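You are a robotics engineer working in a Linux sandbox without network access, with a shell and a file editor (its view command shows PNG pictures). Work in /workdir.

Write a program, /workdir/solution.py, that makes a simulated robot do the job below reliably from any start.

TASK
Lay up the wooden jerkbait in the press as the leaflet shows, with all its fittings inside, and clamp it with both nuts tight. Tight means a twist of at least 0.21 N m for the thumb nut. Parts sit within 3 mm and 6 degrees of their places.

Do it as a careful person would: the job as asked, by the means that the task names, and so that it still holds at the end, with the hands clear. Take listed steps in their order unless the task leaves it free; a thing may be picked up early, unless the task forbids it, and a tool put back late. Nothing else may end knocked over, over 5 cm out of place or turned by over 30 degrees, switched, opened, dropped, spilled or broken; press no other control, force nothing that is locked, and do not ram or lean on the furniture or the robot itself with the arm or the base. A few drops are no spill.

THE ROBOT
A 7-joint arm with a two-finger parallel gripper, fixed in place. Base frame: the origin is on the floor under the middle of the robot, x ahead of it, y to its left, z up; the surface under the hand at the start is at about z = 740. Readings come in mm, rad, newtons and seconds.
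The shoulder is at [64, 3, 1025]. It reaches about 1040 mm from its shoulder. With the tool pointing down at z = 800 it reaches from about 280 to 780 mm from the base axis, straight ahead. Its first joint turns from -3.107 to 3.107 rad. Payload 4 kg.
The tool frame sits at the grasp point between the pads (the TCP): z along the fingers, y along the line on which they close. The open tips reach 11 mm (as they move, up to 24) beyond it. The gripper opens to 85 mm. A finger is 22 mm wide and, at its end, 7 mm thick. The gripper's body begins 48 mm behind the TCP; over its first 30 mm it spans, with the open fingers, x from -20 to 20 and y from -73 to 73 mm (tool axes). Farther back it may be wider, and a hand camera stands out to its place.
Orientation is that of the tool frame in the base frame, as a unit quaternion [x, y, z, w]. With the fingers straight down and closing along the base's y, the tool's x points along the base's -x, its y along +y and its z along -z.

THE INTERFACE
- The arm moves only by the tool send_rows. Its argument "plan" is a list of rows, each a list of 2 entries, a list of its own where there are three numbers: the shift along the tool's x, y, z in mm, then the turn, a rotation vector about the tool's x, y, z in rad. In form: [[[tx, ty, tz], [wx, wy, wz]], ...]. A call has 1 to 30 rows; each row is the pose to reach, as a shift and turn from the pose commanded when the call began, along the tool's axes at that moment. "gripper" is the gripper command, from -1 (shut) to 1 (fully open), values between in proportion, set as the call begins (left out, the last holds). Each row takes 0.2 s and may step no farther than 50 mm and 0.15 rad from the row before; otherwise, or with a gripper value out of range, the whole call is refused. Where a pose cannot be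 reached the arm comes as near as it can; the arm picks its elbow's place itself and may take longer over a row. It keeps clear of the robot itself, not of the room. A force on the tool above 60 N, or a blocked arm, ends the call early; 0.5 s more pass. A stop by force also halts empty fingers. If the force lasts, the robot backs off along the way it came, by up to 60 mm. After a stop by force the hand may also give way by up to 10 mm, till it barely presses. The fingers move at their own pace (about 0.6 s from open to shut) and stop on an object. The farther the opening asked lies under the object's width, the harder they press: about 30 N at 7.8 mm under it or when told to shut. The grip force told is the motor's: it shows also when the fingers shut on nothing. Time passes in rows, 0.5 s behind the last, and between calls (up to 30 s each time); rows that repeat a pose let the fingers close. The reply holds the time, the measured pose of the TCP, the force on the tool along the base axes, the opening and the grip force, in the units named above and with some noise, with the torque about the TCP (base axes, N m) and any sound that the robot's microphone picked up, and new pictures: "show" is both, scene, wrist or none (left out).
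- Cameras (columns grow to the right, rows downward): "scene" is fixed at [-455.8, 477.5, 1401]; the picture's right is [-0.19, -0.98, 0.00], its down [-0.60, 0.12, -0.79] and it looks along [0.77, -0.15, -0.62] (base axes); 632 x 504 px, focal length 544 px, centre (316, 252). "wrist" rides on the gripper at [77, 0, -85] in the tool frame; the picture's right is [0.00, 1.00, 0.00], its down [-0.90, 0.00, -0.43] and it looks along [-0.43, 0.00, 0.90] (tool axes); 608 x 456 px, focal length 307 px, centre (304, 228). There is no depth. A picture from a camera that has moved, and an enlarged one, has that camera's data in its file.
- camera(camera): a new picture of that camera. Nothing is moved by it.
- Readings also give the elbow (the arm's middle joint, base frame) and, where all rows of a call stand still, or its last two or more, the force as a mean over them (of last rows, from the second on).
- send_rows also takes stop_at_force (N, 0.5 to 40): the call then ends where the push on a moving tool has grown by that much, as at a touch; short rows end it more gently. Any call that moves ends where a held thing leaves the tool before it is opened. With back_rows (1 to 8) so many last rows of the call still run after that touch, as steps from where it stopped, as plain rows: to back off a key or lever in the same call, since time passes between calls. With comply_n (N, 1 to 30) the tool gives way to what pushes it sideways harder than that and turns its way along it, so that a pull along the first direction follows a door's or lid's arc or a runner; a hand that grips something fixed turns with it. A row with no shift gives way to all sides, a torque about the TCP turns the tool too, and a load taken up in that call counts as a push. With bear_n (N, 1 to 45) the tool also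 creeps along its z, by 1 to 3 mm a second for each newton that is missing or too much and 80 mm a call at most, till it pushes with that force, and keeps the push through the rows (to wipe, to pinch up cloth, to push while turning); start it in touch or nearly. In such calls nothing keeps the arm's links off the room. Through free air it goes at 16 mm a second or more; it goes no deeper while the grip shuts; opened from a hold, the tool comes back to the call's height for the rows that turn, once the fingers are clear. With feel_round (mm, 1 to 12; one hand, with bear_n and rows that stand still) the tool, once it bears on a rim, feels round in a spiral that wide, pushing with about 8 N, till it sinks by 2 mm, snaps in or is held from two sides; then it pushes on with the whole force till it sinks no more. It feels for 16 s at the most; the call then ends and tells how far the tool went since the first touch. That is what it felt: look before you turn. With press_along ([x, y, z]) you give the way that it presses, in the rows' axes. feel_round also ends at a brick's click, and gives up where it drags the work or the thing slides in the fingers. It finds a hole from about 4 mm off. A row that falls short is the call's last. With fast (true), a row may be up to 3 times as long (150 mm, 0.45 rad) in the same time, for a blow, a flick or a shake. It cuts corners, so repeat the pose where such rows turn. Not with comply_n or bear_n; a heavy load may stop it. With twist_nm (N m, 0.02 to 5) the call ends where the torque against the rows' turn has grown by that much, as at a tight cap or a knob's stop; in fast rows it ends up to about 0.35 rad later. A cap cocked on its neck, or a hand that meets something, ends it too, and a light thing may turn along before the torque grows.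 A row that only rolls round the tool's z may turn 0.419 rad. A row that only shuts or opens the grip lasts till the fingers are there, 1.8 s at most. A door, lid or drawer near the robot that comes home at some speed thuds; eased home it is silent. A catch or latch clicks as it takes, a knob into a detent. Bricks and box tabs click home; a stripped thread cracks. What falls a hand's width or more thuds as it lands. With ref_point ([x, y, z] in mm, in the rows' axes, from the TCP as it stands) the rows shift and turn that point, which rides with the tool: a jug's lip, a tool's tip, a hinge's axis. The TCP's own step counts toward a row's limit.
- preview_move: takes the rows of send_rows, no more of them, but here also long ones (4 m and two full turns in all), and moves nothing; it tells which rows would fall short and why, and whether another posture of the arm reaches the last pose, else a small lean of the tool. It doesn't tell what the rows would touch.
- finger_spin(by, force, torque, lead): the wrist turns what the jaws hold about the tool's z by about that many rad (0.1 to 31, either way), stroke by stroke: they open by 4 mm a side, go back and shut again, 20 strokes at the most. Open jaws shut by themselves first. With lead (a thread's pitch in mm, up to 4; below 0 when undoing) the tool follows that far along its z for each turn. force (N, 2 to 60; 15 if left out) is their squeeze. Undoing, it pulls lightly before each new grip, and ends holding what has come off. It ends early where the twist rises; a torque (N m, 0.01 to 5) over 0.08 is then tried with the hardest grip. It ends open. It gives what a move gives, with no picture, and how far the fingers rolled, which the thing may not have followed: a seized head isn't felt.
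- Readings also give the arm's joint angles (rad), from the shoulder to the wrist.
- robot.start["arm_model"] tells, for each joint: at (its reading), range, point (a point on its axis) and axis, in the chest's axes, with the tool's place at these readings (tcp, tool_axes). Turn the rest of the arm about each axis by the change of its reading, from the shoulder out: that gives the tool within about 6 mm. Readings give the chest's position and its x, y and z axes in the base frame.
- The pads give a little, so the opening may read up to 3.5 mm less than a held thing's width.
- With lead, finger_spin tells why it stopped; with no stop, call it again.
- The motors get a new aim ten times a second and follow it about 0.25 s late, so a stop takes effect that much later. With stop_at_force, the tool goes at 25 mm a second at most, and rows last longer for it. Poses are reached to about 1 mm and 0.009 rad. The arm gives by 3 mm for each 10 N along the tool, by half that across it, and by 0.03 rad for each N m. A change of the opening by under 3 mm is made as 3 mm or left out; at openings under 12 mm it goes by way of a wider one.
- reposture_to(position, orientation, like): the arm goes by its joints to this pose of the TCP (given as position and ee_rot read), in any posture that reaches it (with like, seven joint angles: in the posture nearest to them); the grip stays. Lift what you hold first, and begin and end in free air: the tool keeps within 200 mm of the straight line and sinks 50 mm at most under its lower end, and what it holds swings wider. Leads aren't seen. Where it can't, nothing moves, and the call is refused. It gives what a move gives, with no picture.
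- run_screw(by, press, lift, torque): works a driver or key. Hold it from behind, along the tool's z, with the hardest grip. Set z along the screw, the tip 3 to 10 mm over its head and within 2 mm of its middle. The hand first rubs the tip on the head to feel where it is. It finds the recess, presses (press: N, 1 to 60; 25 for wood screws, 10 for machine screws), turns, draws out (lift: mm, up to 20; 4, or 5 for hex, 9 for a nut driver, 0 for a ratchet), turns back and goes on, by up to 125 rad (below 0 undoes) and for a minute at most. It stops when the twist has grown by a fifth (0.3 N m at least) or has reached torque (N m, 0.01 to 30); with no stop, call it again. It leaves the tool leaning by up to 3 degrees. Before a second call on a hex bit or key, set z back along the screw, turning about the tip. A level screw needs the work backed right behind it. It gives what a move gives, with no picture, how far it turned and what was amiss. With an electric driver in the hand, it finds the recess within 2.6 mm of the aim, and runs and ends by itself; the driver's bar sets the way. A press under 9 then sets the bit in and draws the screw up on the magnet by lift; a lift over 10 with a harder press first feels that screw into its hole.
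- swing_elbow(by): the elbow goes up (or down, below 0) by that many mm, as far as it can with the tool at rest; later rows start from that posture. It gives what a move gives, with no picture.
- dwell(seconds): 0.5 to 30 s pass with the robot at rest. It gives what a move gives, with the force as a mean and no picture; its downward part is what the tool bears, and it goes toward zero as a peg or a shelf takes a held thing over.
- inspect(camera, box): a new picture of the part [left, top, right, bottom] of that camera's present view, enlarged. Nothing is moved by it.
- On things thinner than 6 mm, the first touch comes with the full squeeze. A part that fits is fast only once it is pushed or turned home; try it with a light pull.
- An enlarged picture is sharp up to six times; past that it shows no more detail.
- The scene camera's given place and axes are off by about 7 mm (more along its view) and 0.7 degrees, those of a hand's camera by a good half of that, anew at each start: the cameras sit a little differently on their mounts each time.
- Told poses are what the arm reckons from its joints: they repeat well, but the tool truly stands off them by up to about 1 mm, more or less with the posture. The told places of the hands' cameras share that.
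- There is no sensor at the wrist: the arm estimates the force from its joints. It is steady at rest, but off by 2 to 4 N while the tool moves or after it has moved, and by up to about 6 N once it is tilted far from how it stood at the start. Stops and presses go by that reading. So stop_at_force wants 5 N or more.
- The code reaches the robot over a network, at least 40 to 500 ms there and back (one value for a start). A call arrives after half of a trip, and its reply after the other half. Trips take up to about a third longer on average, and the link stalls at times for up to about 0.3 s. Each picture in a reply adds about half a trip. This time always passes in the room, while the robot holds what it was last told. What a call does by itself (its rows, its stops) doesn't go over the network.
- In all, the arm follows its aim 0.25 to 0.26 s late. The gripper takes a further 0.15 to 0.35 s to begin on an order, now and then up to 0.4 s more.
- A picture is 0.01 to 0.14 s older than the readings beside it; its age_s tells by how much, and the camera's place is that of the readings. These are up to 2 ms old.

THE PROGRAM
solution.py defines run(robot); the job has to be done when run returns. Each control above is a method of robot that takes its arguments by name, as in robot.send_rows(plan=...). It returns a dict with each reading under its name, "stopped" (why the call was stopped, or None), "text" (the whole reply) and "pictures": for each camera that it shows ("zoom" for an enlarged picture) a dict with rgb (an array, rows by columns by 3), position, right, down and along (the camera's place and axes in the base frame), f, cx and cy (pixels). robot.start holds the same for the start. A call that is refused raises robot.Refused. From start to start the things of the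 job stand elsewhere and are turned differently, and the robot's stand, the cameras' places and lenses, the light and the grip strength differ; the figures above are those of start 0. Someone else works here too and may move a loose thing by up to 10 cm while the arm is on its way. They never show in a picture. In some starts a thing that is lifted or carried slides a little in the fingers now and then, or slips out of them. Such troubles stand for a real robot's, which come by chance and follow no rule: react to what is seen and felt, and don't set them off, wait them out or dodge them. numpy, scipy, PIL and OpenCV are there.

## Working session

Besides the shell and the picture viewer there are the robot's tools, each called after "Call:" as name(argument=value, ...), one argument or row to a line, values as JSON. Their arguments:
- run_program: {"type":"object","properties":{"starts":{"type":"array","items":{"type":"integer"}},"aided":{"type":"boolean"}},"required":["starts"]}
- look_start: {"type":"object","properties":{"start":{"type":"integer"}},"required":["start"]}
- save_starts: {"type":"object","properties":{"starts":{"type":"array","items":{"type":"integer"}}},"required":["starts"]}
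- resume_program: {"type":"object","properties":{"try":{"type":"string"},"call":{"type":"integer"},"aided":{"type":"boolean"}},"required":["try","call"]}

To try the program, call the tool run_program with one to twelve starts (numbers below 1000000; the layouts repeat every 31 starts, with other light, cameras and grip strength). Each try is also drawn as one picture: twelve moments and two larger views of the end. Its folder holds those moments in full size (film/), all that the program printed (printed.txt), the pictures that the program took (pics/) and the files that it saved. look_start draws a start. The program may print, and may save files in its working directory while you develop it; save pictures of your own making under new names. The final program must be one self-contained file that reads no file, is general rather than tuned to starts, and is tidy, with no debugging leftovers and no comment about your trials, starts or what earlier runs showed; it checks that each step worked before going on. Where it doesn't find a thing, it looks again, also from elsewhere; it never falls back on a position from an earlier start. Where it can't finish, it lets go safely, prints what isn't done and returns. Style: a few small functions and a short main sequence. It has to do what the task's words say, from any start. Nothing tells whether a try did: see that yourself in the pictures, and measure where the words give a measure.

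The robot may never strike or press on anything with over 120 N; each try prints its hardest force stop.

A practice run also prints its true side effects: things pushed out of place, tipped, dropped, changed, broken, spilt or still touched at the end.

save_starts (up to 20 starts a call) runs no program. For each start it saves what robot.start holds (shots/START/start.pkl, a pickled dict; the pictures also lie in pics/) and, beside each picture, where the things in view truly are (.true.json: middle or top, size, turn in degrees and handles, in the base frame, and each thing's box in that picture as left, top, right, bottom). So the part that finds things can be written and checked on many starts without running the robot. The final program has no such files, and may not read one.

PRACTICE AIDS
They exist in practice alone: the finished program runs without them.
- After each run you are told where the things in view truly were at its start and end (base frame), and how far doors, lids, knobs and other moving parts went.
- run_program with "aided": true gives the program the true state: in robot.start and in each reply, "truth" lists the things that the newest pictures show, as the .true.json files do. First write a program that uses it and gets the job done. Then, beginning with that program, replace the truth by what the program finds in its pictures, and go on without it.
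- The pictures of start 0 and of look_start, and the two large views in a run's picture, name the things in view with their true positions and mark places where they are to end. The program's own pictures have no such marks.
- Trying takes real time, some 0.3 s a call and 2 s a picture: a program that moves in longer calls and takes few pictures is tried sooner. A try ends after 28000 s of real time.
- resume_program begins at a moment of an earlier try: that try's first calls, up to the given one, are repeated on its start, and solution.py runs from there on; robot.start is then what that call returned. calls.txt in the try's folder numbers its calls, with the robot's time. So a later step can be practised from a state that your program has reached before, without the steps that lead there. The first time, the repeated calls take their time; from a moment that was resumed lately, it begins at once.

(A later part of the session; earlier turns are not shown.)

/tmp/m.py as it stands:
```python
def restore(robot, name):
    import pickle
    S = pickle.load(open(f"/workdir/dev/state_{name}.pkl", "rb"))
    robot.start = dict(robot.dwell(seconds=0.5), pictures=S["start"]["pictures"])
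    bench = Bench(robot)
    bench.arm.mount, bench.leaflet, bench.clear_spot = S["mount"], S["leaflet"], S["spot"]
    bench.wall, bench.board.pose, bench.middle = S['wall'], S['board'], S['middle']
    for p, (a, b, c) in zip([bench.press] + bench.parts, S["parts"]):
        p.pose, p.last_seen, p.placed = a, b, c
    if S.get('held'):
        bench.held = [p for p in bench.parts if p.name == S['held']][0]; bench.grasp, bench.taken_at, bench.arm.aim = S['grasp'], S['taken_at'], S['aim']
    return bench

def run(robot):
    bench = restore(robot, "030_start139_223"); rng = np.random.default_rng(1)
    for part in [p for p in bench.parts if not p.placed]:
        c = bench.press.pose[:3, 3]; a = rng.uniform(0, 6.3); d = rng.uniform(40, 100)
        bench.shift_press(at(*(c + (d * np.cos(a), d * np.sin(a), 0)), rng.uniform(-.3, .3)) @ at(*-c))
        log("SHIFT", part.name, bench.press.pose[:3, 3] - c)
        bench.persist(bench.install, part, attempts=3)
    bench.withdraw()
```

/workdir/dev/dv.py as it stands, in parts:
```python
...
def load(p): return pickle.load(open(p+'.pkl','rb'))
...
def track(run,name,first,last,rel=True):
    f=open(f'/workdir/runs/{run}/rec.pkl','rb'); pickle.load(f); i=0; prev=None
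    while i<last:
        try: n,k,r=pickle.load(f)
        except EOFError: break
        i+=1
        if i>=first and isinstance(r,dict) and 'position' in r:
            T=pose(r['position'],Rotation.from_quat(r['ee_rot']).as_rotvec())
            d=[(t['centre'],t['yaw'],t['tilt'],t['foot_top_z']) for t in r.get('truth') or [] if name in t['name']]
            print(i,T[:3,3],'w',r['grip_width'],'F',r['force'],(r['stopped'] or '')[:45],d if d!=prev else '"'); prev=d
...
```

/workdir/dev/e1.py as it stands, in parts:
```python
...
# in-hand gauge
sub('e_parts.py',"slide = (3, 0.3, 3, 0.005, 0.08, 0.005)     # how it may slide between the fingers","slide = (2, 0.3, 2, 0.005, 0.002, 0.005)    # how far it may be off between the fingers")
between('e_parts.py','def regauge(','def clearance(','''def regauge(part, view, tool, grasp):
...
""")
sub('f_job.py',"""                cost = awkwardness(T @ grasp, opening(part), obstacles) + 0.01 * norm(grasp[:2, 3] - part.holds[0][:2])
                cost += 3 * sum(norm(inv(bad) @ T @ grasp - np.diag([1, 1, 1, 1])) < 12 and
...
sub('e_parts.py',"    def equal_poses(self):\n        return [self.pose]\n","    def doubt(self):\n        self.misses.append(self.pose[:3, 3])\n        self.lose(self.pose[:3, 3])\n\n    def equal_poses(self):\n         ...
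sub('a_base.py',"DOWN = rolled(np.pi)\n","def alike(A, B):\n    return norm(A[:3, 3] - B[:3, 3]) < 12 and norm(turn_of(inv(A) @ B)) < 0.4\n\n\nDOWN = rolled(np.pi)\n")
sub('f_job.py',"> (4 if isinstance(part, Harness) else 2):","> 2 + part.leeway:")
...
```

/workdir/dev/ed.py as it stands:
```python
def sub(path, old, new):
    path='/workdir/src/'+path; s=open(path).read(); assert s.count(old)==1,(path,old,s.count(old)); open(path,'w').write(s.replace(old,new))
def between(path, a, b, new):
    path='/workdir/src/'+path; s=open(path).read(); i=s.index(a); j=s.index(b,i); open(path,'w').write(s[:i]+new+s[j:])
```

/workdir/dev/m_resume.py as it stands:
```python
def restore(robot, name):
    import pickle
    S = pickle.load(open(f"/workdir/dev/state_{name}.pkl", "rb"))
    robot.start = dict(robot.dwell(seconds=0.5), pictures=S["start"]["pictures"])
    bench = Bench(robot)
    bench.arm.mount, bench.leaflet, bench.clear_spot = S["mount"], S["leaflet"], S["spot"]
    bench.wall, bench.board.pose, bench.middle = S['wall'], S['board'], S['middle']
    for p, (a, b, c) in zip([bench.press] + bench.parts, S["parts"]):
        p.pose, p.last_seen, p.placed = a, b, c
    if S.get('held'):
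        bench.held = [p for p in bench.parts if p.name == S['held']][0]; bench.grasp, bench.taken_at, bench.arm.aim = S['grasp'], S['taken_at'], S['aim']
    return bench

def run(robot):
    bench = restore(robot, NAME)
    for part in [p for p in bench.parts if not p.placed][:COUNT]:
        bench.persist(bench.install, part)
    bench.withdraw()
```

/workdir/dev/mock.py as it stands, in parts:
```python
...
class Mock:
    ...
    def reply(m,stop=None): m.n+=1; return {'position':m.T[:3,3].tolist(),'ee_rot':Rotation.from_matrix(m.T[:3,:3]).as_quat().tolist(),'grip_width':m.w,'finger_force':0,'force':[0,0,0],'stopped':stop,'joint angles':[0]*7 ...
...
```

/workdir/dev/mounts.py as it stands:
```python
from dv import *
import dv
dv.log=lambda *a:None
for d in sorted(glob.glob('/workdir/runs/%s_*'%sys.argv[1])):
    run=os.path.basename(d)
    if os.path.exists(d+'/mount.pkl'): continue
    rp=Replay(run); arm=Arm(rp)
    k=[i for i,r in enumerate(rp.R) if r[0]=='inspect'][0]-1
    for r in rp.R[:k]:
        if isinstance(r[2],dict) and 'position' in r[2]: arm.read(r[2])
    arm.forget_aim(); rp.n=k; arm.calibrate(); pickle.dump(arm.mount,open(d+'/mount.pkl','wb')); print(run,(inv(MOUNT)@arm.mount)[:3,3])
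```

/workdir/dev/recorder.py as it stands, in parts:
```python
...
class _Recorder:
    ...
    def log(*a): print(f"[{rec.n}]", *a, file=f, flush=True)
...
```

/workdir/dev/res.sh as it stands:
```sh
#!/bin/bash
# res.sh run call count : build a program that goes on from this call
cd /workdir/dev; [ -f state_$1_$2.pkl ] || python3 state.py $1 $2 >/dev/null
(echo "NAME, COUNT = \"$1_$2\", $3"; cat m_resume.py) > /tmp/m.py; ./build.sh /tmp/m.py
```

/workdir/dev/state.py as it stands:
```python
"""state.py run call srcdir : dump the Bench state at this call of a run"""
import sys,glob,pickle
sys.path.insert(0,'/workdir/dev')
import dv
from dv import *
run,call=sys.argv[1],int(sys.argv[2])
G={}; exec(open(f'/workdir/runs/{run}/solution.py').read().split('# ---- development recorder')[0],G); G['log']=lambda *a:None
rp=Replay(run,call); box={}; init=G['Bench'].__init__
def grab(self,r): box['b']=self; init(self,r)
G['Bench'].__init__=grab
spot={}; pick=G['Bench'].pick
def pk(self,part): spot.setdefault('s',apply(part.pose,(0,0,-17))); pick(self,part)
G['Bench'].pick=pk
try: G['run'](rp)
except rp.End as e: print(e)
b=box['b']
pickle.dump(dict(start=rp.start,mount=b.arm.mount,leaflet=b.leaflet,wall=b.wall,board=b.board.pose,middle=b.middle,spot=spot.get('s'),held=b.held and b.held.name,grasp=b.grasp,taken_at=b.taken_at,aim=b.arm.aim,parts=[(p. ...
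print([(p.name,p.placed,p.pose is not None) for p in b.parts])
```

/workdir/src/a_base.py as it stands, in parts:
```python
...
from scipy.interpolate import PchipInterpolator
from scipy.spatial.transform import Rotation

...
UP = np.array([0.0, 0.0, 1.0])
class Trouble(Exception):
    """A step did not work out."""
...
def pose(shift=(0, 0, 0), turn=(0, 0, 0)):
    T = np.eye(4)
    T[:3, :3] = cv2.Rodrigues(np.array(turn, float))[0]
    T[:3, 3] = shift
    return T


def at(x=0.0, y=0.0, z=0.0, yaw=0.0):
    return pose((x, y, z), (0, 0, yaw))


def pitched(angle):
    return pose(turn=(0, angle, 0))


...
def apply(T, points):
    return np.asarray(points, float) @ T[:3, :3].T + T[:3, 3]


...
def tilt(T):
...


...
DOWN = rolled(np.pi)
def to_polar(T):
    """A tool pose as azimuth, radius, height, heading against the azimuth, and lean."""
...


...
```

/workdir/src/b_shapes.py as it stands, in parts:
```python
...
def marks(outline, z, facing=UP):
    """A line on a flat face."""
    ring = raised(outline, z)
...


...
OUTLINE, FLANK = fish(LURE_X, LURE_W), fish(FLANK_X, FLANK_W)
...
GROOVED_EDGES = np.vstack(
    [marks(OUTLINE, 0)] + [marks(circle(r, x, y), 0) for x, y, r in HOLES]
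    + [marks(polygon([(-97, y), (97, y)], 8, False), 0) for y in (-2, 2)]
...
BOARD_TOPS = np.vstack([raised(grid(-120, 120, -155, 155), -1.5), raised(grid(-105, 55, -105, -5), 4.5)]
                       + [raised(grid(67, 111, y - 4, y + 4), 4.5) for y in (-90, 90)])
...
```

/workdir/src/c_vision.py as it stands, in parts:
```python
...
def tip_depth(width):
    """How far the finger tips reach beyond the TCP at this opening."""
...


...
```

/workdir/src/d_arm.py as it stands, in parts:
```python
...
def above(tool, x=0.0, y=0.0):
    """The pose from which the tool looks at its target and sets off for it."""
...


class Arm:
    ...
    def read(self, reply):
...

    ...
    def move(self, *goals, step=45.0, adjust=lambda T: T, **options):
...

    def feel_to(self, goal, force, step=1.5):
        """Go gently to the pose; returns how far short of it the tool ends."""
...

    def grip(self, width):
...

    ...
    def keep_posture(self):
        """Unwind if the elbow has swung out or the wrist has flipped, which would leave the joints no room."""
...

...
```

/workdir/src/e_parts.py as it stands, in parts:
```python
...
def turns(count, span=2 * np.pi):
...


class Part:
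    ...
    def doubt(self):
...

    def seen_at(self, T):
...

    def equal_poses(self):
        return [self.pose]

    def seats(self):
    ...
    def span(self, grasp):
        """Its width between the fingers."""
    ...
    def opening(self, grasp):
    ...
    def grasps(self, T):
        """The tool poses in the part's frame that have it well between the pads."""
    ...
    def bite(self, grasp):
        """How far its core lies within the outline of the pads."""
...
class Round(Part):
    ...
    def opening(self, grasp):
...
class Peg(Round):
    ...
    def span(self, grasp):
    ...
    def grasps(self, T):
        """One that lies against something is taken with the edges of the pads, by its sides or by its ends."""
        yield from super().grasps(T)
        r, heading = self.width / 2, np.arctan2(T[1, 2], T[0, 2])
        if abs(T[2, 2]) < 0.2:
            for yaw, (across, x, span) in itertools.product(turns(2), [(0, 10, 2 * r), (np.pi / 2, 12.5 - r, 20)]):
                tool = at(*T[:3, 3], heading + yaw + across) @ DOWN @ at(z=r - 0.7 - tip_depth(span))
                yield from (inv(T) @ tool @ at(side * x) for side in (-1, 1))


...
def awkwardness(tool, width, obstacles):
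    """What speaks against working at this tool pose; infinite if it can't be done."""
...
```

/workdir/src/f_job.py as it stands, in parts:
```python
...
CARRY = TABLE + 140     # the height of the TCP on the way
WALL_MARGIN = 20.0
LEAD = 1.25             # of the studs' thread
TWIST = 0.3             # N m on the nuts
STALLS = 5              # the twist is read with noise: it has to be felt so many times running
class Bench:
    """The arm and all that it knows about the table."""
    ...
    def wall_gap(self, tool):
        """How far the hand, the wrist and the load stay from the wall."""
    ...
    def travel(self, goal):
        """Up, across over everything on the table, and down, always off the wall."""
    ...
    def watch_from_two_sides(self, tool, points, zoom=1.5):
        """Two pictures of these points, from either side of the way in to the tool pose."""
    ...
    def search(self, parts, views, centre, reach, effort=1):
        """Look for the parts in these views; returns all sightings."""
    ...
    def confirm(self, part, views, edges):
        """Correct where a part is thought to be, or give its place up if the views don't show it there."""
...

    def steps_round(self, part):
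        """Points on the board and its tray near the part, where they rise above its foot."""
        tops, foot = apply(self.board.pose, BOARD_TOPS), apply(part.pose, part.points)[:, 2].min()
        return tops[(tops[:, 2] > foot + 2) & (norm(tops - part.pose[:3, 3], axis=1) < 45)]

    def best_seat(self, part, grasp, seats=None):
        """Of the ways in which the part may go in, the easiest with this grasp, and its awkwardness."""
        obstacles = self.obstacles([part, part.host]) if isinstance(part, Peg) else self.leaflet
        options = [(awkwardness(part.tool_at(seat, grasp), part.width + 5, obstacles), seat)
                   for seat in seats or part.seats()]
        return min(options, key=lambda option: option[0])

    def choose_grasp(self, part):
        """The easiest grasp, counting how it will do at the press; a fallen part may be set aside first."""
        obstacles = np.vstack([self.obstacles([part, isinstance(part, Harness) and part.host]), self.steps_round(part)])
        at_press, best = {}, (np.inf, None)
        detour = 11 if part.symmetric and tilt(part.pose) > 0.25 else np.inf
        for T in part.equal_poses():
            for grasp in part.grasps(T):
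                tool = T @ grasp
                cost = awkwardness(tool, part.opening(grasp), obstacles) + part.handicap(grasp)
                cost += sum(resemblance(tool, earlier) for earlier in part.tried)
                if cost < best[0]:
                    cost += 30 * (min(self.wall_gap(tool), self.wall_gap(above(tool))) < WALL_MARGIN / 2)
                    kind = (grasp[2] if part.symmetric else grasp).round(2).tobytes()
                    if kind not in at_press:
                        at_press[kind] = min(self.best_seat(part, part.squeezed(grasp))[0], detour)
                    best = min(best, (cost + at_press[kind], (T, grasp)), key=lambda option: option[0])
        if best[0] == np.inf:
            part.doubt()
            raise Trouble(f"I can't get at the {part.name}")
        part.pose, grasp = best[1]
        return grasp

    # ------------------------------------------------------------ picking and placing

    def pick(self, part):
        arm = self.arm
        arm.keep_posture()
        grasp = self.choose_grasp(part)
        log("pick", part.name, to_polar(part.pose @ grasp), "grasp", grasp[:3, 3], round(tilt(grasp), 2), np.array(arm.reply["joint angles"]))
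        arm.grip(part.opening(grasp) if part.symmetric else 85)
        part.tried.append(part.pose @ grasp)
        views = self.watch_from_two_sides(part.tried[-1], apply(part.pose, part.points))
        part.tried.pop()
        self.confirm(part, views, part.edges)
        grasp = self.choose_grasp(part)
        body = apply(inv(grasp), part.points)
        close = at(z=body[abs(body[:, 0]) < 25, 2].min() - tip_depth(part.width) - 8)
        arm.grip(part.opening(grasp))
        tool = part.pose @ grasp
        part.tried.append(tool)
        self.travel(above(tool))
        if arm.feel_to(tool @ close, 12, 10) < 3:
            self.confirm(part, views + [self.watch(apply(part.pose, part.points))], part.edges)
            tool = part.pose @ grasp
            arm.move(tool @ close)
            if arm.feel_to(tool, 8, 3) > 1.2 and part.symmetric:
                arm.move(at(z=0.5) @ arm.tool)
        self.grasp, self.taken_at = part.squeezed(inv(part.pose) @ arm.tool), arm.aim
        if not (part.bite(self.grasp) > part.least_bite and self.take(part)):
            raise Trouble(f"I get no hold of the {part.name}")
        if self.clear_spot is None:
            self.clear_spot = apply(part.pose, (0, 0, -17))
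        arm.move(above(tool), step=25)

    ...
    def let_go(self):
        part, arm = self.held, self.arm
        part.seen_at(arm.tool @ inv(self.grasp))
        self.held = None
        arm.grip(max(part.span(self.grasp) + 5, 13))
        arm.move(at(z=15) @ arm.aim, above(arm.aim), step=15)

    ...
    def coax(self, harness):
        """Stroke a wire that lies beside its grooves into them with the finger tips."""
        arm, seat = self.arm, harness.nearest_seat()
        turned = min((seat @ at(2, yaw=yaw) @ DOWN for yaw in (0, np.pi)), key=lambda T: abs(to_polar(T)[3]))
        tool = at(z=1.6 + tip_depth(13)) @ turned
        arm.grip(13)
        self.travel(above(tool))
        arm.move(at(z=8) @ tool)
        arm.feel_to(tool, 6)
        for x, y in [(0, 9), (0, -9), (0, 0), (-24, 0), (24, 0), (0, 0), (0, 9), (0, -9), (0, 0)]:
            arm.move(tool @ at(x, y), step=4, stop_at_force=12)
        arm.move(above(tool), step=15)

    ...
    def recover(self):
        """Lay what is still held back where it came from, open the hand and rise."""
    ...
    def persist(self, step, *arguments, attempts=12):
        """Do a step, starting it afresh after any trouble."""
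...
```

Call:
run_program(
  starts=[3,6,8,11,12,13],
  aided=true,
)

```text
start 3: the program ran to its end; ended at 314 s after 316 calls; force stops 0; side effects: none; picture: runs/035_start3/film.png
truly, at the start (base frame, mm): glue press middle [389.0, 526.0, 777.0], turned -62.0 degrees; grooved lure half middle [-25.0, 664.0, 757.0], turned -44.0 degrees; wire harness middle [117.0, 747.0, 762.0], turned -43.0 degrees; large lead weight middle [526.0, 156.0, 761.0], turned -40.0 degrees; medium lead weight middle [473.0, 279.0, 761.0], turned -40.0 degrees; small lead weight middle [475.0, 330.0, 759.0], turned -115.0 degrees; red rattle middle [504.0, 312.0, 759.0], turned -44.0 degrees; beech dowel middle [586.0, 234.0, 759.0], turned 75.0 degrees; beech dowel middle [439.0, 278.0, 759.0], turned 138.0 degrees; plain lure half middle [67.0, 694.0, 757.0], turned -43.0 degrees; clamp bar middle [623.0, 185.0, 763.0], turned 50.0 degrees; thumb nut middle [549.0, 273.0, 757.0], turned -22.0 degrees; thumb nut middle [607.0, 323.0, 757.0], turned -15.0 degrees; jerkbait board middle [70.0, 698.0, 750.0], turned -43.0 degrees
truly, at the end (base frame, mm): glue press middle [389.0, 526.0, 777.0], turned -62.0 degrees; grooved lure half middle [152.0, 486.0, 753.0], turned -55.0 degrees; wire harness middle [117.0, 747.0, 762.0], turned -43.0 degrees; large lead weight middle [526.0, 156.0, 761.0], turned -40.0 degrees; medium lead weight middle [473.0, 279.0, 761.0], turned -40.0 degrees; small lead weight middle [475.0, 330.0, 759.0], turned -115.0 degrees; red rattle middle [504.0, 312.0, 759.0], turned -44.0 degrees; beech dowel middle [586.0, 234.0, 759.0], turned 75.0 degrees; beech dowel middle [439.0, 278.0, 759.0], turned 138.0 degrees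; plain lure half middle [67.0, 694.0, 757.0], turned -43.0 degrees; clamp bar middle [623.0, 185.0, 763.0], turned 50.0 degrees; thumb nut middle [549.0, 273.0, 757.0], turned -22.0 degrees; weights board middle [554.0, 243.0, 747.0], turned -40.0 degrees
[grooved half]
calls 316 cpu 97

start 6: the program ran to its end; ended at 174 s after 154 calls; force stops 0; side effects: none; picture: runs/035_start6/film.png
truly, at the start (base frame, mm): glue press middle [369.0, 416.0, 777.0], turned -5.0 degrees; grooved lure half middle [56.0, 601.0, 757.0], turned -47.0 degrees; wire harness middle [168.0, 705.0, 762.0], turned -47.0 degrees; large lead weight middle [533.0, 229.0, 759.0], turned 5.0 degrees; medium lead weight middle [628.0, 212.0, 759.0], turned 121.0 degrees; small lead weight middle [581.0, 221.0, 759.0], turned 42.0 degrees; red rattle middle [610.0, 161.0, 759.0], turned 20.0 degrees; beech dowel middle [655.0, 193.0, 759.0], turned 4.0 degrees; beech dowel middle [505.0, 250.0, 759.0], turned 84.0 degrees; plain lure half middle [115.0, 655.0, 757.0], turned -47.0 degrees; clamp bar middle [633.0, 114.0, 763.0], turned 43.0 degrees; thumb nut middle [609.0, 289.0, 757.0], turned -27.0 degrees; thumb nut middle [536.0, 298.0, 757.0], turned -62.0 degrees; weights board middle [572.0, 180.0, 747.0], turned -47.0 degrees
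truly, at the end (base frame, mm): glue press middle [369.0, 416.0, 777.0], turned -5.0 degrees; grooved lure half middle [98.0, 600.0, 757.0], turned -28.0 degrees; wire harness middle [168.0, 705.0, 762.0], turned -47.0 degrees; medium lead weight middle [628.0, 212.0, 759.0], turned 121.0 degrees; plain lure half middle [115.0, 656.0, 757.0], turned -47.0 degrees; clamp bar middle [633.0, 114.0, 763.0], turned 43.0 degrees; thumb nut middle [609.0, 289.0, 757.0], turned -27.0 degrees; thumb nut middle [536.0, 298.0, 757.0], turned -62.0 degrees; jerkbait board middle [118.0, 659.0, 750.0], turned -47.0 degrees
[grooved half]
calls 154 cpu 73

start 8: the program ran to its end; ended at 1580 s after 1363 calls; force stops 0; side effects: none; picture: runs/035_start8/film.png
truly, at the start (base frame, mm): glue press middle [367.0, 458.0, 777.0], turned -112.0 degrees; grooved lure half middle [141.0, 576.0, 757.0], turned -41.0 degrees; wire harness middle [242.0, 690.0, 762.0], turned -41.0 degrees; large lead weight middle [536.0, 216.0, 759.0], turned -148.0 degrees; medium lead weight middle [628.0, 216.0, 759.0], turned 76.0 degrees; small lead weight middle [695.0, 163.0, 759.0], turned 67.0 degrees; red rattle middle [669.0, 176.0, 759.0], turned -139.0 degrees; beech dowel middle [649.0, 248.0, 759.0], turned 173.0 degrees; beech dowel middle [642.0, 288.0, 759.0], turned 86.0 degrees; plain lure half middle [194.0, 636.0, 757.0], turned -41.0 degrees; clamp bar middle [756.0, 161.0, 763.0], turned 53.0 degrees; thumb nut middle [595.0, 269.0, 757.0], turned 85.0 degrees; thumb nut middle [707.0, 232.0, 757.0], turned -141.0 degrees; weights board middle [656.0, 184.0, 747.0], turned -35.0 degrees; jerkbait leaflet middle [718.0, 602.0, 873.0], turned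 -46.0 degrees
truly, at the end (base frame, mm): glue press middle [366.0, 458.0, 777.0], turned -112.0 degrees; grooved lure half middle [367.0, 457.0, 763.0], turned -113.0 degrees; wire harness middle [352.0, 464.0, 770.0], turned -112.0 degrees; plain lure half middle [367.0, 456.0, 780.0], turned -113.0 degrees; clamp bar middle [366.0, 457.0, 797.0], turned -112.0 degrees; thumb nut middle [418.0, 583.0, 821.0], turned 2.0 degrees; thumb nut middle [315.0, 333.0, 821.0], turned -118.0 degrees; jerkbait board middle [197.0, 639.0, 750.0], turned -41.0 degrees
++[medium weight]+++++++++
calls 1363 cpu 171

start 11: the program ran to its end; ended at 744 s after 756 calls; force stops 0; side effects: none; picture: runs/035_start11/film.png
truly, at the start (base frame, mm): glue press middle [334.0, 407.0, 777.0], turned -26.0 degrees; grooved lure half middle [-45.0, 607.0, 757.0], turned 155.0 degrees; wire harness middle [108.0, 708.0, 762.0], turned -29.0 degrees; large lead weight middle [582.0, 259.0, 759.0], turned -158.0 degrees; medium lead weight middle [688.0, 169.0, 759.0], turned 9.0 degrees; small lead weight middle [546.0, 177.0, 759.0], turned -95.0 degrees; red rattle middle [609.0, 238.0, 759.0], turned 158.0 degrees; beech dowel middle [563.0, 230.0, 759.0], turned 154.0 degrees; beech dowel middle [394.0, 181.0, 759.0], turned 88.0 degrees; plain lure half middle [72.0, 645.0, 757.0], turned -29.0 degrees; clamp bar middle [551.0, 51.0, 763.0], turned -43.0 degrees; thumb nut middle [532.0, 290.0, 757.0], turned -68.0 degrees; thumb nut middle [580.0, 200.0, 757.0], turned -43.0 degrees; jerkbait board middle [75.0, 649.0, 750.0], turned -29.0 degrees
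truly, at the end (base frame, mm): glue press middle [334.0, 407.0, 777.0], turned -26.0 degrees; grooved lure half middle [335.0, 407.0, 763.0], turned -26.0 degrees; wire harness middle [327.0, 392.0, 770.0], turned -26.0 degrees; large lead weight middle [318.0, 400.0, 774.0], turned 175.0 degrees; medium lead weight middle [288.0, 416.0, 774.0], turned 42.0 degrees; small lead weight middle [335.0, 394.0, 777.0], turned -114.0 degrees; red rattle middle [333.0, 422.0, 774.0], turned 163.0 degrees; beech dowel middle [375.0, 399.0, 774.0], turned -71.0 degrees; beech dowel middle [293.0, 440.0, 774.0], turned 139.0 degrees; plain lure half middle [350.0, 482.0, 748.0], turned -30.0 degrees; clamp bar middle [551.0, 51.0, 763.0], turned -43.0 degrees; thumb nut middle [532.0, 290.0, 757.0], turned -68.0 degrees; thumb nut middle [580.0, 200.0, 757.0], turned -43.0 degrees; weights board middle [539.0, 170.0, 747.0], turned -43.0 degrees; jerkbait leaflet middle [546.0, 649.0, 873.0], turned -59.0 degrees; jerkbait board middle [75.0, 649.0, 750.0], turned -29.0 degrees
++++[small weight]+++[plain half]
calls 756 cpu 121

start 12: the program ran to its end; ended at 1051 s after 1335 calls; force stops 0; side effects: none; picture: runs/035_start12/film.png
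truly, at the start (base frame, mm): glue press middle [404.0, 362.0, 777.0], turned 82.0 degrees; grooved lure half middle [145.0, 490.0, 757.0], turned -45.0 degrees; wire harness middle [254.0, 598.0, 762.0], turned -45.0 degrees; large lead weight middle [552.0, 182.0, 759.0], turned -158.0 degrees; medium lead weight middle [642.0, 173.0, 759.0], turned 105.0 degrees; small lead weight middle [654.0, 128.0, 759.0], turned 156.0 degrees; red rattle middle [728.0, 188.0, 759.0], turned -152.0 degrees; beech dowel middle [688.0, 106.0, 759.0], turned -106.0 degrees; beech dowel middle [533.0, 162.0, 759.0], turned 160.0 degrees; plain lure half middle [202.0, 547.0, 757.0], turned -45.0 degrees; clamp bar middle [716.0, 47.0, 763.0], turned 41.0 degrees; thumb nut middle [671.0, 209.0, 757.0], turned -81.0 degrees; thumb nut middle [738.0, 134.0, 757.0], turned -137.0 degrees; weights board middle [656.0, 115.0, 747.0], turned -49.0 degrees
truly, at the end (base frame, mm): glue press middle [404.0, 362.0, 777.0], turned 82.0 degrees; grooved lure half middle [403.0, 363.0, 763.0], turned 82.0 degrees; wire harness middle [420.0, 360.0, 770.0], turned 82.0 degrees; plain lure half middle [404.0, 363.0, 780.0], turned 82.0 degrees; clamp bar middle [403.0, 362.0, 797.0], turned -98.0 degrees; thumb nut middle [422.0, 496.0, 821.0], turned -84.0 degrees; jerkbait board middle [206.0, 550.0, 750.0], turned -45.0 degrees; jerkbait leaflet middle [625.0, 590.0, 873.0], turned -45.0 degrees
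++++++++++[head nut]+
calls 1335 cpu 184

start 13: the program ran to its end; ended at 1088 s after 885 calls; force stops 0; side effects: none; picture: runs/035_start13/film.png
truly, at the start (base frame, mm): glue press middle [423.0, 289.0, 777.0], turned -136.0 degrees; grooved lure half middle [182.0, 427.0, 757.0], turned -21.0 degrees; wire harness middle [238.0, 569.0, 762.0], turned -21.0 degrees; large lead weight middle [593.0, 219.0, 759.0], turned 166.0 degrees; medium lead weight middle [597.0, 135.0, 759.0], turned 99.0 degrees; small lead weight middle [701.0, 155.0, 759.0], turned 72.0 degrees; red rattle middle [558.0, 175.0, 759.0], turned 77.0 degrees; beech dowel middle [513.0, 137.0, 759.0], turned 21.0 degrees; beech dowel middle [670.0, 63.0, 759.0], turned 114.0 degrees; plain lure half middle [211.0, 502.0, 757.0], turned -21.0 degrees; clamp bar middle [694.0, 30.0, 763.0], turned 47.0 degrees; thumb nut middle [641.0, 94.0, 757.0], turned -61.0 degrees; thumb nut middle [708.0, 109.0, 757.0], turned -33.0 degrees; weights board middle [628.0, 91.0, 747.0], turned -43.0 degrees
truly, at the end (base frame, mm): glue press middle [423.0, 289.0, 777.0], turned -136.0 degrees; grooved lure half middle [423.0, 289.0, 763.0], turned -135.0 degrees; wire harness middle [412.0, 301.0, 770.0], turned -135.0 degrees; plain lure half middle [423.0, 290.0, 780.0], turned -136.0 degrees; clamp bar middle [424.0, 290.0, 797.0], turned -136.0 degrees; thumb nut middle [520.0, 383.0, 821.0], turned -98.0 degrees; thumb nut middle [327.0, 195.0, 821.0], turned -51.0 degrees; weights board middle [628.0, 91.0, 747.0], turned -43.0 degrees
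++++++++++++
calls 885 cpu 126
```

```bash
cd /workdir; for s in 3 6 8 11 12 13; do echo "== $s"; grep -c DROP runs/035_start$s/log.txt; awk '/DROP/{buf=""} /DROP|found|TROUBLE|confirm|CHECK|width/{if($0!~/test drop/) buf=buf substr($0,1,125) "\n"} /FAILED/{printf "%s", buf}' runs/035_start$s/log.txt | head -${N:-13}; done
```

```text
== 3
1
[87] DROP grooved half [244.8 569.  879.9]
[146] found grooved half 0.32 [498.69 854.82 763.31] 0.03
[146] TROUBLE I can't get at the grooved half
[202] TROUBLE I can't find the grooved half
[258] TROUBLE I can't find the grooved half
[314] TROUBLE I can't find the grooved half
== 6
1
[85] DROP grooved half [ 89.9 603.7 880.3]
[104] found grooved half 0.9 [ 98.02 598.39 766.08] 0.02
[104] TROUBLE I can't get at the grooved half
[120] found grooved half 0.77 [ 98.   598.38 765.39] 0.03
[120] TROUBLE I can't get at the grooved half
[136] found grooved half 0.66 [ 98.1  598.44 765.13] 0.03
[136] TROUBLE I can't get at the grooved half
[152] found grooved half 0.58 [ 98.18 598.43 765.4 ] 0.02
[152] TROUBLE I can't get at the grooved half
== 8
11
[234] DROP medium weight [608.3 252.7 880.4]
[268] found medium weight 0.55 [607.35 252.19 757.62] 0.02
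[268] TROUBLE I can't get at the medium weight
[299] found medium weight 0.52 [607.89 251.2  757.78] 0.15
[299] TROUBLE I can't get at the medium weight
[330] found medium weight 0.53 [570.57 211.88 755.23] 0.03
[335]   confirm medium weight 0.43 shift [ 0.57 -1.29 -7.12] at [571.14 210.59 748.11] tilt 0.263 colour 0.02
[335] TROUBLE the medium weight is not where I expected it
[366] found medium weight 0.53 [533.71 215.88 777.08] 0.05
[371]   confirm medium weight 0.31 shift [ 0.28 -0.15  0.44] at [533.99 215.74 777.52] tilt 0.168 colour 0.0
[371] TROUBLE the medium weight is not where I expected it
== 11
9
[338] DROP small weight [342.1 389.7 881.2]
[372] found small weight 0.59 [351.06 361.78 764.65] 0.06
[372] TROUBLE I can't get at the small weight
[403] found small weight 0.54 [335.55 394.11 773.55] 1.57
[403] TROUBLE I can't get at the small weight
[434] found small weight 0.57 [294.36 389.68 765.55] 0.04
[434] TROUBLE I can't get at the small weight
[465] found small weight 0.48 [201.02 473.87 757.76] 0.12
[465] TROUBLE I can't get at the small weight
[687] DROP plain half [347.1 489.5 882. ]
[706] found plain half 0.79 [351.22 482.32 740.3 ] 0.02
[706] TROUBLE I can't get at the plain half
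[722] found plain half 0.68 [351.28 482.79 738.74] 0.02
== 12
12
[815] DROP head nut [390.  205.1 915.4]
[929] found head nut 0.44 [546.53  36.22 753.24] 1.46
[929] TROUBLE I can't get at the head nut
[1040] found head nut 0.41 [615.79  26.27 753.92] 1.52
[1040] TROUBLE I can't get at the head nut
[1151] found head nut 0.44 [557.36  -5.63 755.48] 1.46
[1151] TROUBLE I can't get at the head nut
[1262] found head nut 0.36 [549.54   4.91 763.76] 1.47
[1267]   confirm head nut 0.2 shift [-0.57  2.83  1.8 ] at [548.97   7.73 765.56] tilt 1.319 colour 0.0
[1267] TROUBLE the head nut is not where I expected it
== 13
11
```

```bash
cd /workdir/dev; python3 mounts.py 035 >/dev/null; python3 - <<'E'
from dv import *
import re
for s in (3,6,8,11,12,13):
    run=f'035_start{s}'; L=open(f'/workdir/runs/{run}/log.txt').read()
    f=open(f'/workdir/runs/{run}/rec.pkl','rb'); pickle.load(f); R=[]
    while True:
        try: R.append(pickle.load(f)[2])
        except EOFError: break
    out=[]
    ms=list(re.finditer(r'\[(\d+)\] DROP ([a-z ]+) \[(.*)\]',L))
    for m in ms:
        n=int(m[1]); p=np.array(m[3].split(),float); key=m[2].split(); key={'grooved':'grooved','wire':'harness','plain':'plain','clamp':'clamp bar'}.get(key[0],key[0] if key[-1]=='weight' else key[-1])
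        before=[t['centre'] for t in R[n-1].get('truth',[]) if key in t['name']]
        other=[c for c in before if norm(np.subtract(c,p))>45] if key in('dowel','nut') else []
        ts=[t for r in R[n+2:n+20] for t in r['truth'] if key in t['name'] and all(norm(np.subtract(t['centre'],c))>3 for c in other)]
        end=re.search(r'\[(\d+)\] (FAILED|CHECK %s [0-2]\.|CHECK %s [5-8])'%(m[2],m[2] if key=='nut' else 'x'),L[m.end():])
        t=ts[-1] if ts else None
        out.append(f"{key}@{n} h{p[2]-740:.0f} "+(f"d{norm(t['centre'][:2]-p[:2]):.0f} z{t['centre'][2]:.0f} t{t['tilt']}" if t else '?')+f" {'FAIL' if end[2]=='FAILED' else int(end[1])-n}")
    print(s,' | '.join(out))
E
```

```text
3 grooved@87 h140 d125 z753 t177 FAIL
6 grooved@85 h140 d9 z757 t0 FAIL
8 harness@152 h140 d25 z748 t4 67 | medium@234 h140 d1 z759 t0 FAIL | large@394 h75 d1 z774 t0 39 | small@457 h67 d0 z774 t0 39 | rattle@561 h68 d1 z774 t0 69 | dowel@691 h140 d10 z744 t90 96 | dowel@849 h140 d33 z744 t90 85 | plain@949 h141 d13 z757 t0 50 | clamp bar@1015 h143 d59 z757 t0 50 | nut@1126 h175 d28 z757 t0 66 | nut@1213 h109 d322 z763 t90 149
11 grooved@85 h141 d18 z770 t15 49 | harness@149 h141 d1 z757 t18 49 | medium@219 h74 d1 z774 t0 39 | large@279 h79 d1 z774 t0 39 | small@338 h141 d8 z777 t89 FAIL | rattle@486 h91 d1 z774 t0 69 | dowel@575 h92 d2 z774 t0 39 | dowel@634 h141 d2 z774 t0 38 | plain@687 h142 d8 z748 t0 FAIL
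12 grooved@85 h139 d14 z748 t0 49 | harness@155 h76 d16 z770 t0 24 | medium@198 h141 d29 z746 t90 65 | large@286 h69 d2 z774 t0 39 | small@349 h60 d342 z759 t0 41 | rattle@453 h75 d0 z774 t0 69 | dowel@539 h142 d1 z772 t0 65 | dowel@628 h65 d1 z774 t0 39 | plain@682 h141 d6 z757 t0 49 | clamp bar@748 h146 d53 z762 t2 50 | nut@815 h175 d324 z54 t180 FAIL | nut@1296 h110 d0 z821 t0 38
13 grooved@90 h74 d10 z763 t0 24 | harness@129 h140 d4 z754 t6 49 | medium@211 h140 d19 z746 t90 65 | large@297 h83 d1 z774 t0 39 | small@351 h141 d0 z759 t0 65 | rattle@431 h140 d86 z746 t90 93 | dowel@575 h141 d2 z774 t0 38 | plain@633 h92 d5 z780 t0 24 | clamp bar@673 h161 d62 z764 t176 49 | nut@737 h152 d3 z757 t0 66 | nut@818 h152 d3 z757 t0 66
```

```bash
cd /workdir/dev; python3 - <<'E'
from ed import *
between('f_job.py','    def steps_round(self, part):','    def best_seat(','''    def things_round(self, part):
        """The points that the hand has to miss on its way to the part; what the part lies on doesn't count."""
        tops, centre = apply(self.board.pose, BOARD_TOPS), part.centre()
        others = self.obstacles([part, part.host] if isinstance(part, Harness) else [part])
        points = np.vstack([others, tops[norm(tops - centre, axis=1) < 45]])
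        return points[(points[:, 2] > part.heights().min() + 2) | (norm(points - centre, axis=1) > 45)]

''')
between('f_job.py','    def choose_grasp(self, part):','''        detour = ''','''    def choose_grasp(self, part):
        """The easiest grasp, if any, counting how it will do at the press; a fallen part may be set aside first."""
        obstacles, at_press, best = self.things_round(part), {}, (np.inf, (part.pose, None))
''')
sub('f_job.py','''        if best[0] == np.inf:
            part.doubt()
            raise Trouble(f"I can't get at the {part.name}")
        part.pose, grasp = best[1]
        return grasp
''','''        part.pose, grasp = best[1]
        return grasp

    def touching(self, part):
        """The easiest tool pose with the finger tips on the part's back."""
        back, obstacles = (*part.centre()[:2], part.heights().max()), self.things_round(part)
        tools = [at(*back, yaw) @ DOWN @ pitched(a) @ at(z=-tip_depth(TIPS)) for yaw in turns(12) for a in (0, 0.3)]
        tool = min(tools, key=lambda T: awkwardness(T, TIPS, obstacles))
        if awkwardness(tool, TIPS, obstacles) == np.inf or self.wall_gap(tool) < WALL_MARGIN:
            part.doubt()
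            raise Trouble(f"I can't get at the {part.name}")
        return tool
''')
between('f_job.py','    def pick(self, part):','''        body = apply(inv(grasp)''','''    def size_up(self, part):
        """Look closely at the part from where the hand will set off for it; returns the views."""
        grasp = self.choose_grasp(part)
        tool = self.touching(part) if grasp is None else part.pose @ grasp
        log("pick", part.name, to_polar(tool), "grasp", None if grasp is None else (grasp[:3, 3], round(float(tilt(grasp)), 2)))
        self.arm.grip(part.opening(inv(part.pose) @ tool) if part.symmetric else 85)
        part.tried.append(tool)
        views = self.watch_from_two_sides(tool, apply(part.pose, part.points))
        part.tried.pop()
        self.confirm(part, views, part.edges)
        return views

    def draw_free(self, part):
        """With the finger tips on its back, draw a part away from what it lies against."""
        arm, tool, points = self.arm, self.touching(part), apply(part.pose, part.points)
        others = self.things_round(part)
        distance = cKDTree(others[others[:, 2] > points[:, 2].min() + 2, :2]).query
        shift = max((at(25 * np.cos(a), 25 * np.sin(a)) for a in turns(16)),
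                    key=lambda T: distance(apply(T, points)[:, :2])[0].min())
        arm.grip(TIPS)
        self.travel(above(tool))
        arm.move(at(z=10) @ tool)
        if arm.feel_to(at(z=-3) @ tool, 6) < 9:
            arm.move(shift @ arm.aim, step=3, bear_n=8)
            part.seen_at(shift @ part.pose)
        log("  drawn", shift[:2, 3], arm.reply["force"])

    def pick(self, part):
        arm = self.arm
        arm.keep_posture()
        views = self.size_up(part)
        grasp = self.choose_grasp(part)
        if grasp is None:
            self.draw_free(part)
            raise Trouble(f"I can't get the fingers round the {part.name}")
''')
sub('f_job.py','''WALL_MARGIN = 20.0
''','''WALL_MARGIN = 20.0
TIPS = 13.0             # the opening for work with the finger tips
''')
sub('f_job.py','''        tool = at(z=1.6 + tip_depth(13)) @ turned
        arm.grip(13)
''','''        tool = at(z=1.6 + tip_depth(TIPS)) @ turned
        arm.grip(TIPS)
''')
sub('f_job.py','arm.grip(max(part.span(self.grasp) + 5, 13))','arm.grip(max(part.span(self.grasp) + 5, TIPS))')
sub('a_base.py','from scipy.spatial.transform','from scipy.spatial import cKDTree\nfrom scipy.spatial.transform')
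sub('e_parts.py','''    def equal_poses(self):
        return [self.pose]
''','''    def centre(self):
        return apply(self.pose, np.mean(self.core, axis=0))

    def heights(self):
        return apply(self.pose, self.points)[:, 2]

    def equal_poses(self):
        return [self.pose]
''')
sub('e_parts.py','''        """One that lies against something is taken with the edges of the pads, by its sides or by its ends."""
        yield from super().grasps(T)
''','''        """One that is close to something is taken with the edges of the pads, by its sides or by its ends."""
        yield from super().grasps(T)
        if T[2, 2] > 0.97:
            yield from (self.grasp(T, self.holds[0], at(yaw=yaw) @ DOWN) @ at(x) for yaw in turns(24) for x in (-8, 8))
''')
E
cat > t_cg.py <<'E'
from dv import *
import dv,re
dv.log=lambda *a:None
def bench_at(name):
    S=pickle.load(open(f'/workdir/dev/state_{name}.pkl','rb'))
    class R: start=S['start']
    b=Bench(R); b.leaflet,b.wall,b.board.pose,b.clear_spot=S['leaflet'],S['wall'],S['board'],S['spot']
    for p,(a,c,d) in zip([b.press]+b.parts,S['parts']): p.pose,p.last_seen,p.placed=a,c,d
    return b
if __name__=='__main__':
  for name,k,T in [('035_start6_90',0,at(98,598.4,766,np.radians(-28))),('035_start8_240',2,at(607.4,252.2,757.6)),('035_start11_345',4,at(335.5,394.1,776.7,np.radians(-114))@pitched(np.pi/2)),('035_start11_345',4,at(335.5,394.1,776.7,np.radians(-24))@pitched(np.pi/2)),('035_start11_693',8,at(351.2,482.3,740.3,np.radians(-30)))]:
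    b=bench_at(name); p=b.parts[k]; p.pose=T; t=time.time(); g=b.choose_grasp(p)
    print(name,p.name,None if g is None else (g[:3,3],to_polar(p.pose@g),p.bite(g)),round(time.time()-t,1))
    if g is None: print(' touch',to_polar(b.touching(p)))
E
(python3 state.py 035_start6 90; python3 state.py 035_start11 693)>/dev/null & (python3 state.py 035_start8 240; python3 state.py 035_start11 345) >/dev/null; wait; python3 t_cg.py
```

```text
035_start6_90 grooved half (array([-10.  ,   0.  ,  10.56]), array([  1.52, 603.8 , 776.56,  -2.01,   0.  ,   0.  ]), np.float64(6.4999999999999964)) 0.1
035_start8_240 medium weight (array([ 5.66, -5.66, 24.05]), array([  0.42, 605.52, 781.65,  -1.2 ,  -0.  ,   0.  ]), np.float64(3.5)) 0.6
035_start11_345 small weight (array([-19.9,   7.8,  -0. ]), array([  0.94, 482.39, 796.6 ,  -1.36,  -0.  ,   0.  ]), np.float64(3.700000000000056)) 0.2
035_start11_345 small weight (array([-19.19,   0.  ,  18.47]), array([  0.92, 484.7 , 795.89,   1.8 ,   0.85,   0.2 ]), np.float64(2.900293023499753)) 0.4
035_start11_693 plain half None 0.2
 touch [  1.04 563.29 781.35   0.01  -0.    -0.  ]
```

```bash
cd /workdir/dev; python3 - <<'E'
from ed import *
sub('b_shapes.py','[marks(OUTLINE, 0)] + [marks(circle','[marks(OUTLINE, 0), marks(FLANK, -17, -UP)] + [marks(circle')
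E
python3 t_cg.py | head -2; python3 - <<'E'
s=open('/workdir/dev/m_resume.py').read()
s=s.replace('''    bench = restore(robot, NAME)
''','''    bench = restore(robot, NAME)
    bench.recover()
''').replace("bench.persist(bench.install, part)","bench.persist(bench.install, part, attempts=6)")
open('/workdir/dev/m_resume.py','w').write(s)
E
./res.sh 035_start6 90 1
```

```text
035_start6_90 grooved half None 0.1
 touch [  1.52 604.51 790.05  -0.48  -0.     0.  ]
```

Call:
resume_program(
  try="035_start6",
  call=90,
  aided=true,
)

```text
start 6: the program ran to its end; ended at 206 s after 60 calls; force stops 0; side effects: none; picture: runs/036_start6/film.png
truly, at the start (base frame, mm): glue press middle [369.0, 416.0, 777.0], turned -5.0 degrees; grooved lure half middle [56.0, 601.0, 757.0], turned -47.0 degrees; wire harness middle [168.0, 705.0, 762.0], turned -47.0 degrees; large lead weight middle [533.0, 229.0, 759.0], turned 5.0 degrees; medium lead weight middle [628.0, 212.0, 759.0], turned 121.0 degrees; small lead weight middle [581.0, 221.0, 759.0], turned 42.0 degrees; red rattle middle [610.0, 161.0, 759.0], turned 20.0 degrees; beech dowel middle [655.0, 193.0, 759.0], turned 4.0 degrees; beech dowel middle [505.0, 250.0, 759.0], turned 84.0 degrees; plain lure half middle [115.0, 655.0, 757.0], turned -47.0 degrees; clamp bar middle [633.0, 114.0, 763.0], turned 43.0 degrees; thumb nut middle [609.0, 289.0, 757.0], turned -27.0 degrees; thumb nut middle [536.0, 298.0, 757.0], turned -62.0 degrees; weights board middle [572.0, 180.0, 747.0], turned -47.0 degrees
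truly, at the end (base frame, mm): glue press middle [369.0, 416.0, 777.0], turned -5.0 degrees; grooved lure half middle [369.0, 417.0, 763.0], turned -5.0 degrees; wire harness middle [168.0, 705.0, 762.0], turned -47.0 degrees; large lead weight middle [533.0, 229.0, 759.0], turned 5.0 degrees; medium lead weight middle [628.0, 212.0, 759.0], turned 121.0 degrees; small lead weight middle [581.0, 221.0, 759.0], turned 42.0 degrees; red rattle middle [610.0, 161.0, 759.0], turned 20.0 degrees; beech dowel middle [655.0, 193.0, 759.0], turned 4.0 degrees; beech dowel middle [505.0, 250.0, 759.0], turned 84.0 degrees; plain lure half middle [115.0, 656.0, 757.0], turned -47.0 degrees; clamp bar middle [633.0, 114.0, 763.0], turned 43.0 degrees; thumb nut middle [609.0, 289.0, 757.0], turned -27.0 degrees; thumb nut middle [536.0, 298.0, 757.0], turned -62.0 degrees; weights board middle [572.0, 180.0, 747.0], turned -47.0 degrees
calls 60 cpu 5
```

```bash
cd /workdir; cut -c1-150 runs/036_start6/log.txt | grep -v "host\|in hand" | head -40
```

```text
[2] find grooved half [ 89.6 603.8 880. ]
[17] found grooved half 0.86 [ 97.97 598.65 765.51] 0.03
[17] pick grooved half [  1.52 604.85 790.29  -0.48  -0.     0.  ] grasp None
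[22]   confirm grooved half 0.75 shift [0.06 0.44 1.25] at [ 98.03 599.09 766.75] tilt 0.0 colour 0.0
[26]   feel None short 2.45 [0.7, -0.5, 4.6]
[27]   drawn [-17.68 -17.68] [6.5, 1.9, 7.4]
[27] TROUBLE I can't get the fingers round the grooved half
[29] pick grooved half [  1.55 586.24 777.31  -2.04  -0.     0.  ] grasp (array([-10.  ,   0.  ,  10.56]), 0.0)
[34]   confirm grooved half 0.72 shift [ 4.91  6.12 -0.19] at [ 85.26 587.53 766.57] tilt 0.0 colour 0.0
[37]   feel None short -0.04 [2.0, -2.3, -0.9]
[38]   confirm grooved half 0.73 shift [ 0.12 -0.04 -0.  ] at [ 85.38 587.49 766.56] tilt 0.001 colour 0.0
[40]   feel None short 0.06 [1.5, -0.9, 1.0]
[41]   width 53.3 32.9
[43] place grooved half [  0.98 503.95 788.97  -1.05  -0.     0.  ]
[53]   feel None short 0.46 [1.5, -3.1, 2.7]
[59]   confirm grooved half 0.84 shift [-0.33 -0.58 -0.5 ] at [368.24 415.65 772.11] tilt 0.0 colour 0.0
[59] CHECK grooved half 0.95 [ 0.08  0.41 -0.85]
```

```bash
cd /workdir && ls && ls dev && wc -l src/*.py && cat dev/build.sh dev/final.sh dev/res.sh
```

```text
__pycache__
dev
pics
runs
shots
solution.py
src
src_old3
src_old4
src_old5
src_old6
start0
M.pkl
__pycache__
build.sh
cal1.py
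cal2.py
cal3.py
dv.py
e1.py
e2.py
e3.py
e4.py
ed.py
fallen_028_start102.pkl
fallen_028_start121.pkl
fallen_028_start129.pkl
fallen_028_start133.pkl
final.sh
g81.pkl
geo1.py
geo2.py
geo3.py
geo4.py
joint.npy
lay2.py
lay3.py
lay4.py
layout.txt
leaf0.png
leaf1.png
leaf2.png
lib0.py
m_drop.py
m_resume.py
m_scene0.png
m_scene1.png
m_sweep.py
m_wrist0.png
m_wrist1.png
meas.py
mock.py
mont.py
mounts.py
opts.py
recorder.py
replay.py
res.sh
state.py
state_018_start39_104.pkl
state_018_start50_171.pkl
state_021_start81_110.pkl
state_030_start139_223.pkl
state_030_start139_230.pkl
state_030_start139_383.pkl
state_030_start157_400.pkl
state_030_start157_401.pkl
state_035_start11_345.pkl
state_035_start11_693.pkl
state_035_start6_90.pkl
state_035_start8_240.pkl
summ.sh
t.py
t0.py
t1.png
t2.png
t_a.py
t_b.py
t_big.py
t_board.py
t_c.py
t_cal.py
t_cal2.py
t_cal3.py
t_cg.py
t_cov.py
t_d.py
t_e.py
t_eq.py
t_f.py
t_g.py
t_h.py
t_h2.py
t_h3.py
t_leaf.py
t_lean.py
t_n.py
t_n2.py
t_plan.py
t_reg.py
t_show.py
t_small.py
t_thr.py
t_wall.py
tile.py
tint.py
tint0.pkl
tint1.pkl
truth0.py
x5.npy
x_nut.py
   96 src/a_base.py
  108 src/b_shapes.py
  212 src/c_vision.py
  198 src/d_arm.py
  351 src/e_parts.py
  566 src/f_job.py
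   16 src/z_main.py
 1547 total
#!/bin/bash
# build.sh [main file] : development build with recorder
cd /workdir; cat src/[a-y]_*.py ${1:-src/z_main.py} dev/recorder.py > solution.py; python3 -m py_compile solution.py
#!/bin/bash
# final build: no recorder, no log lines
cd /workdir; cat src/[a-z]_*.py | grep -v '^ *log(' > solution.py; python3 -m py_compile solution.py
#!/bin/bash
# res.sh run call count : build a program that goes on from this call
cd /workdir/dev; [ -f state_$1_$2.pkl ] || python3 state.py $1 $2 >/dev/null
(echo "NAME, COUNT = \"$1_$2\", $3"; cat m_resume.py) > /tmp/m.py; ./build.sh /tmp/m.py
```

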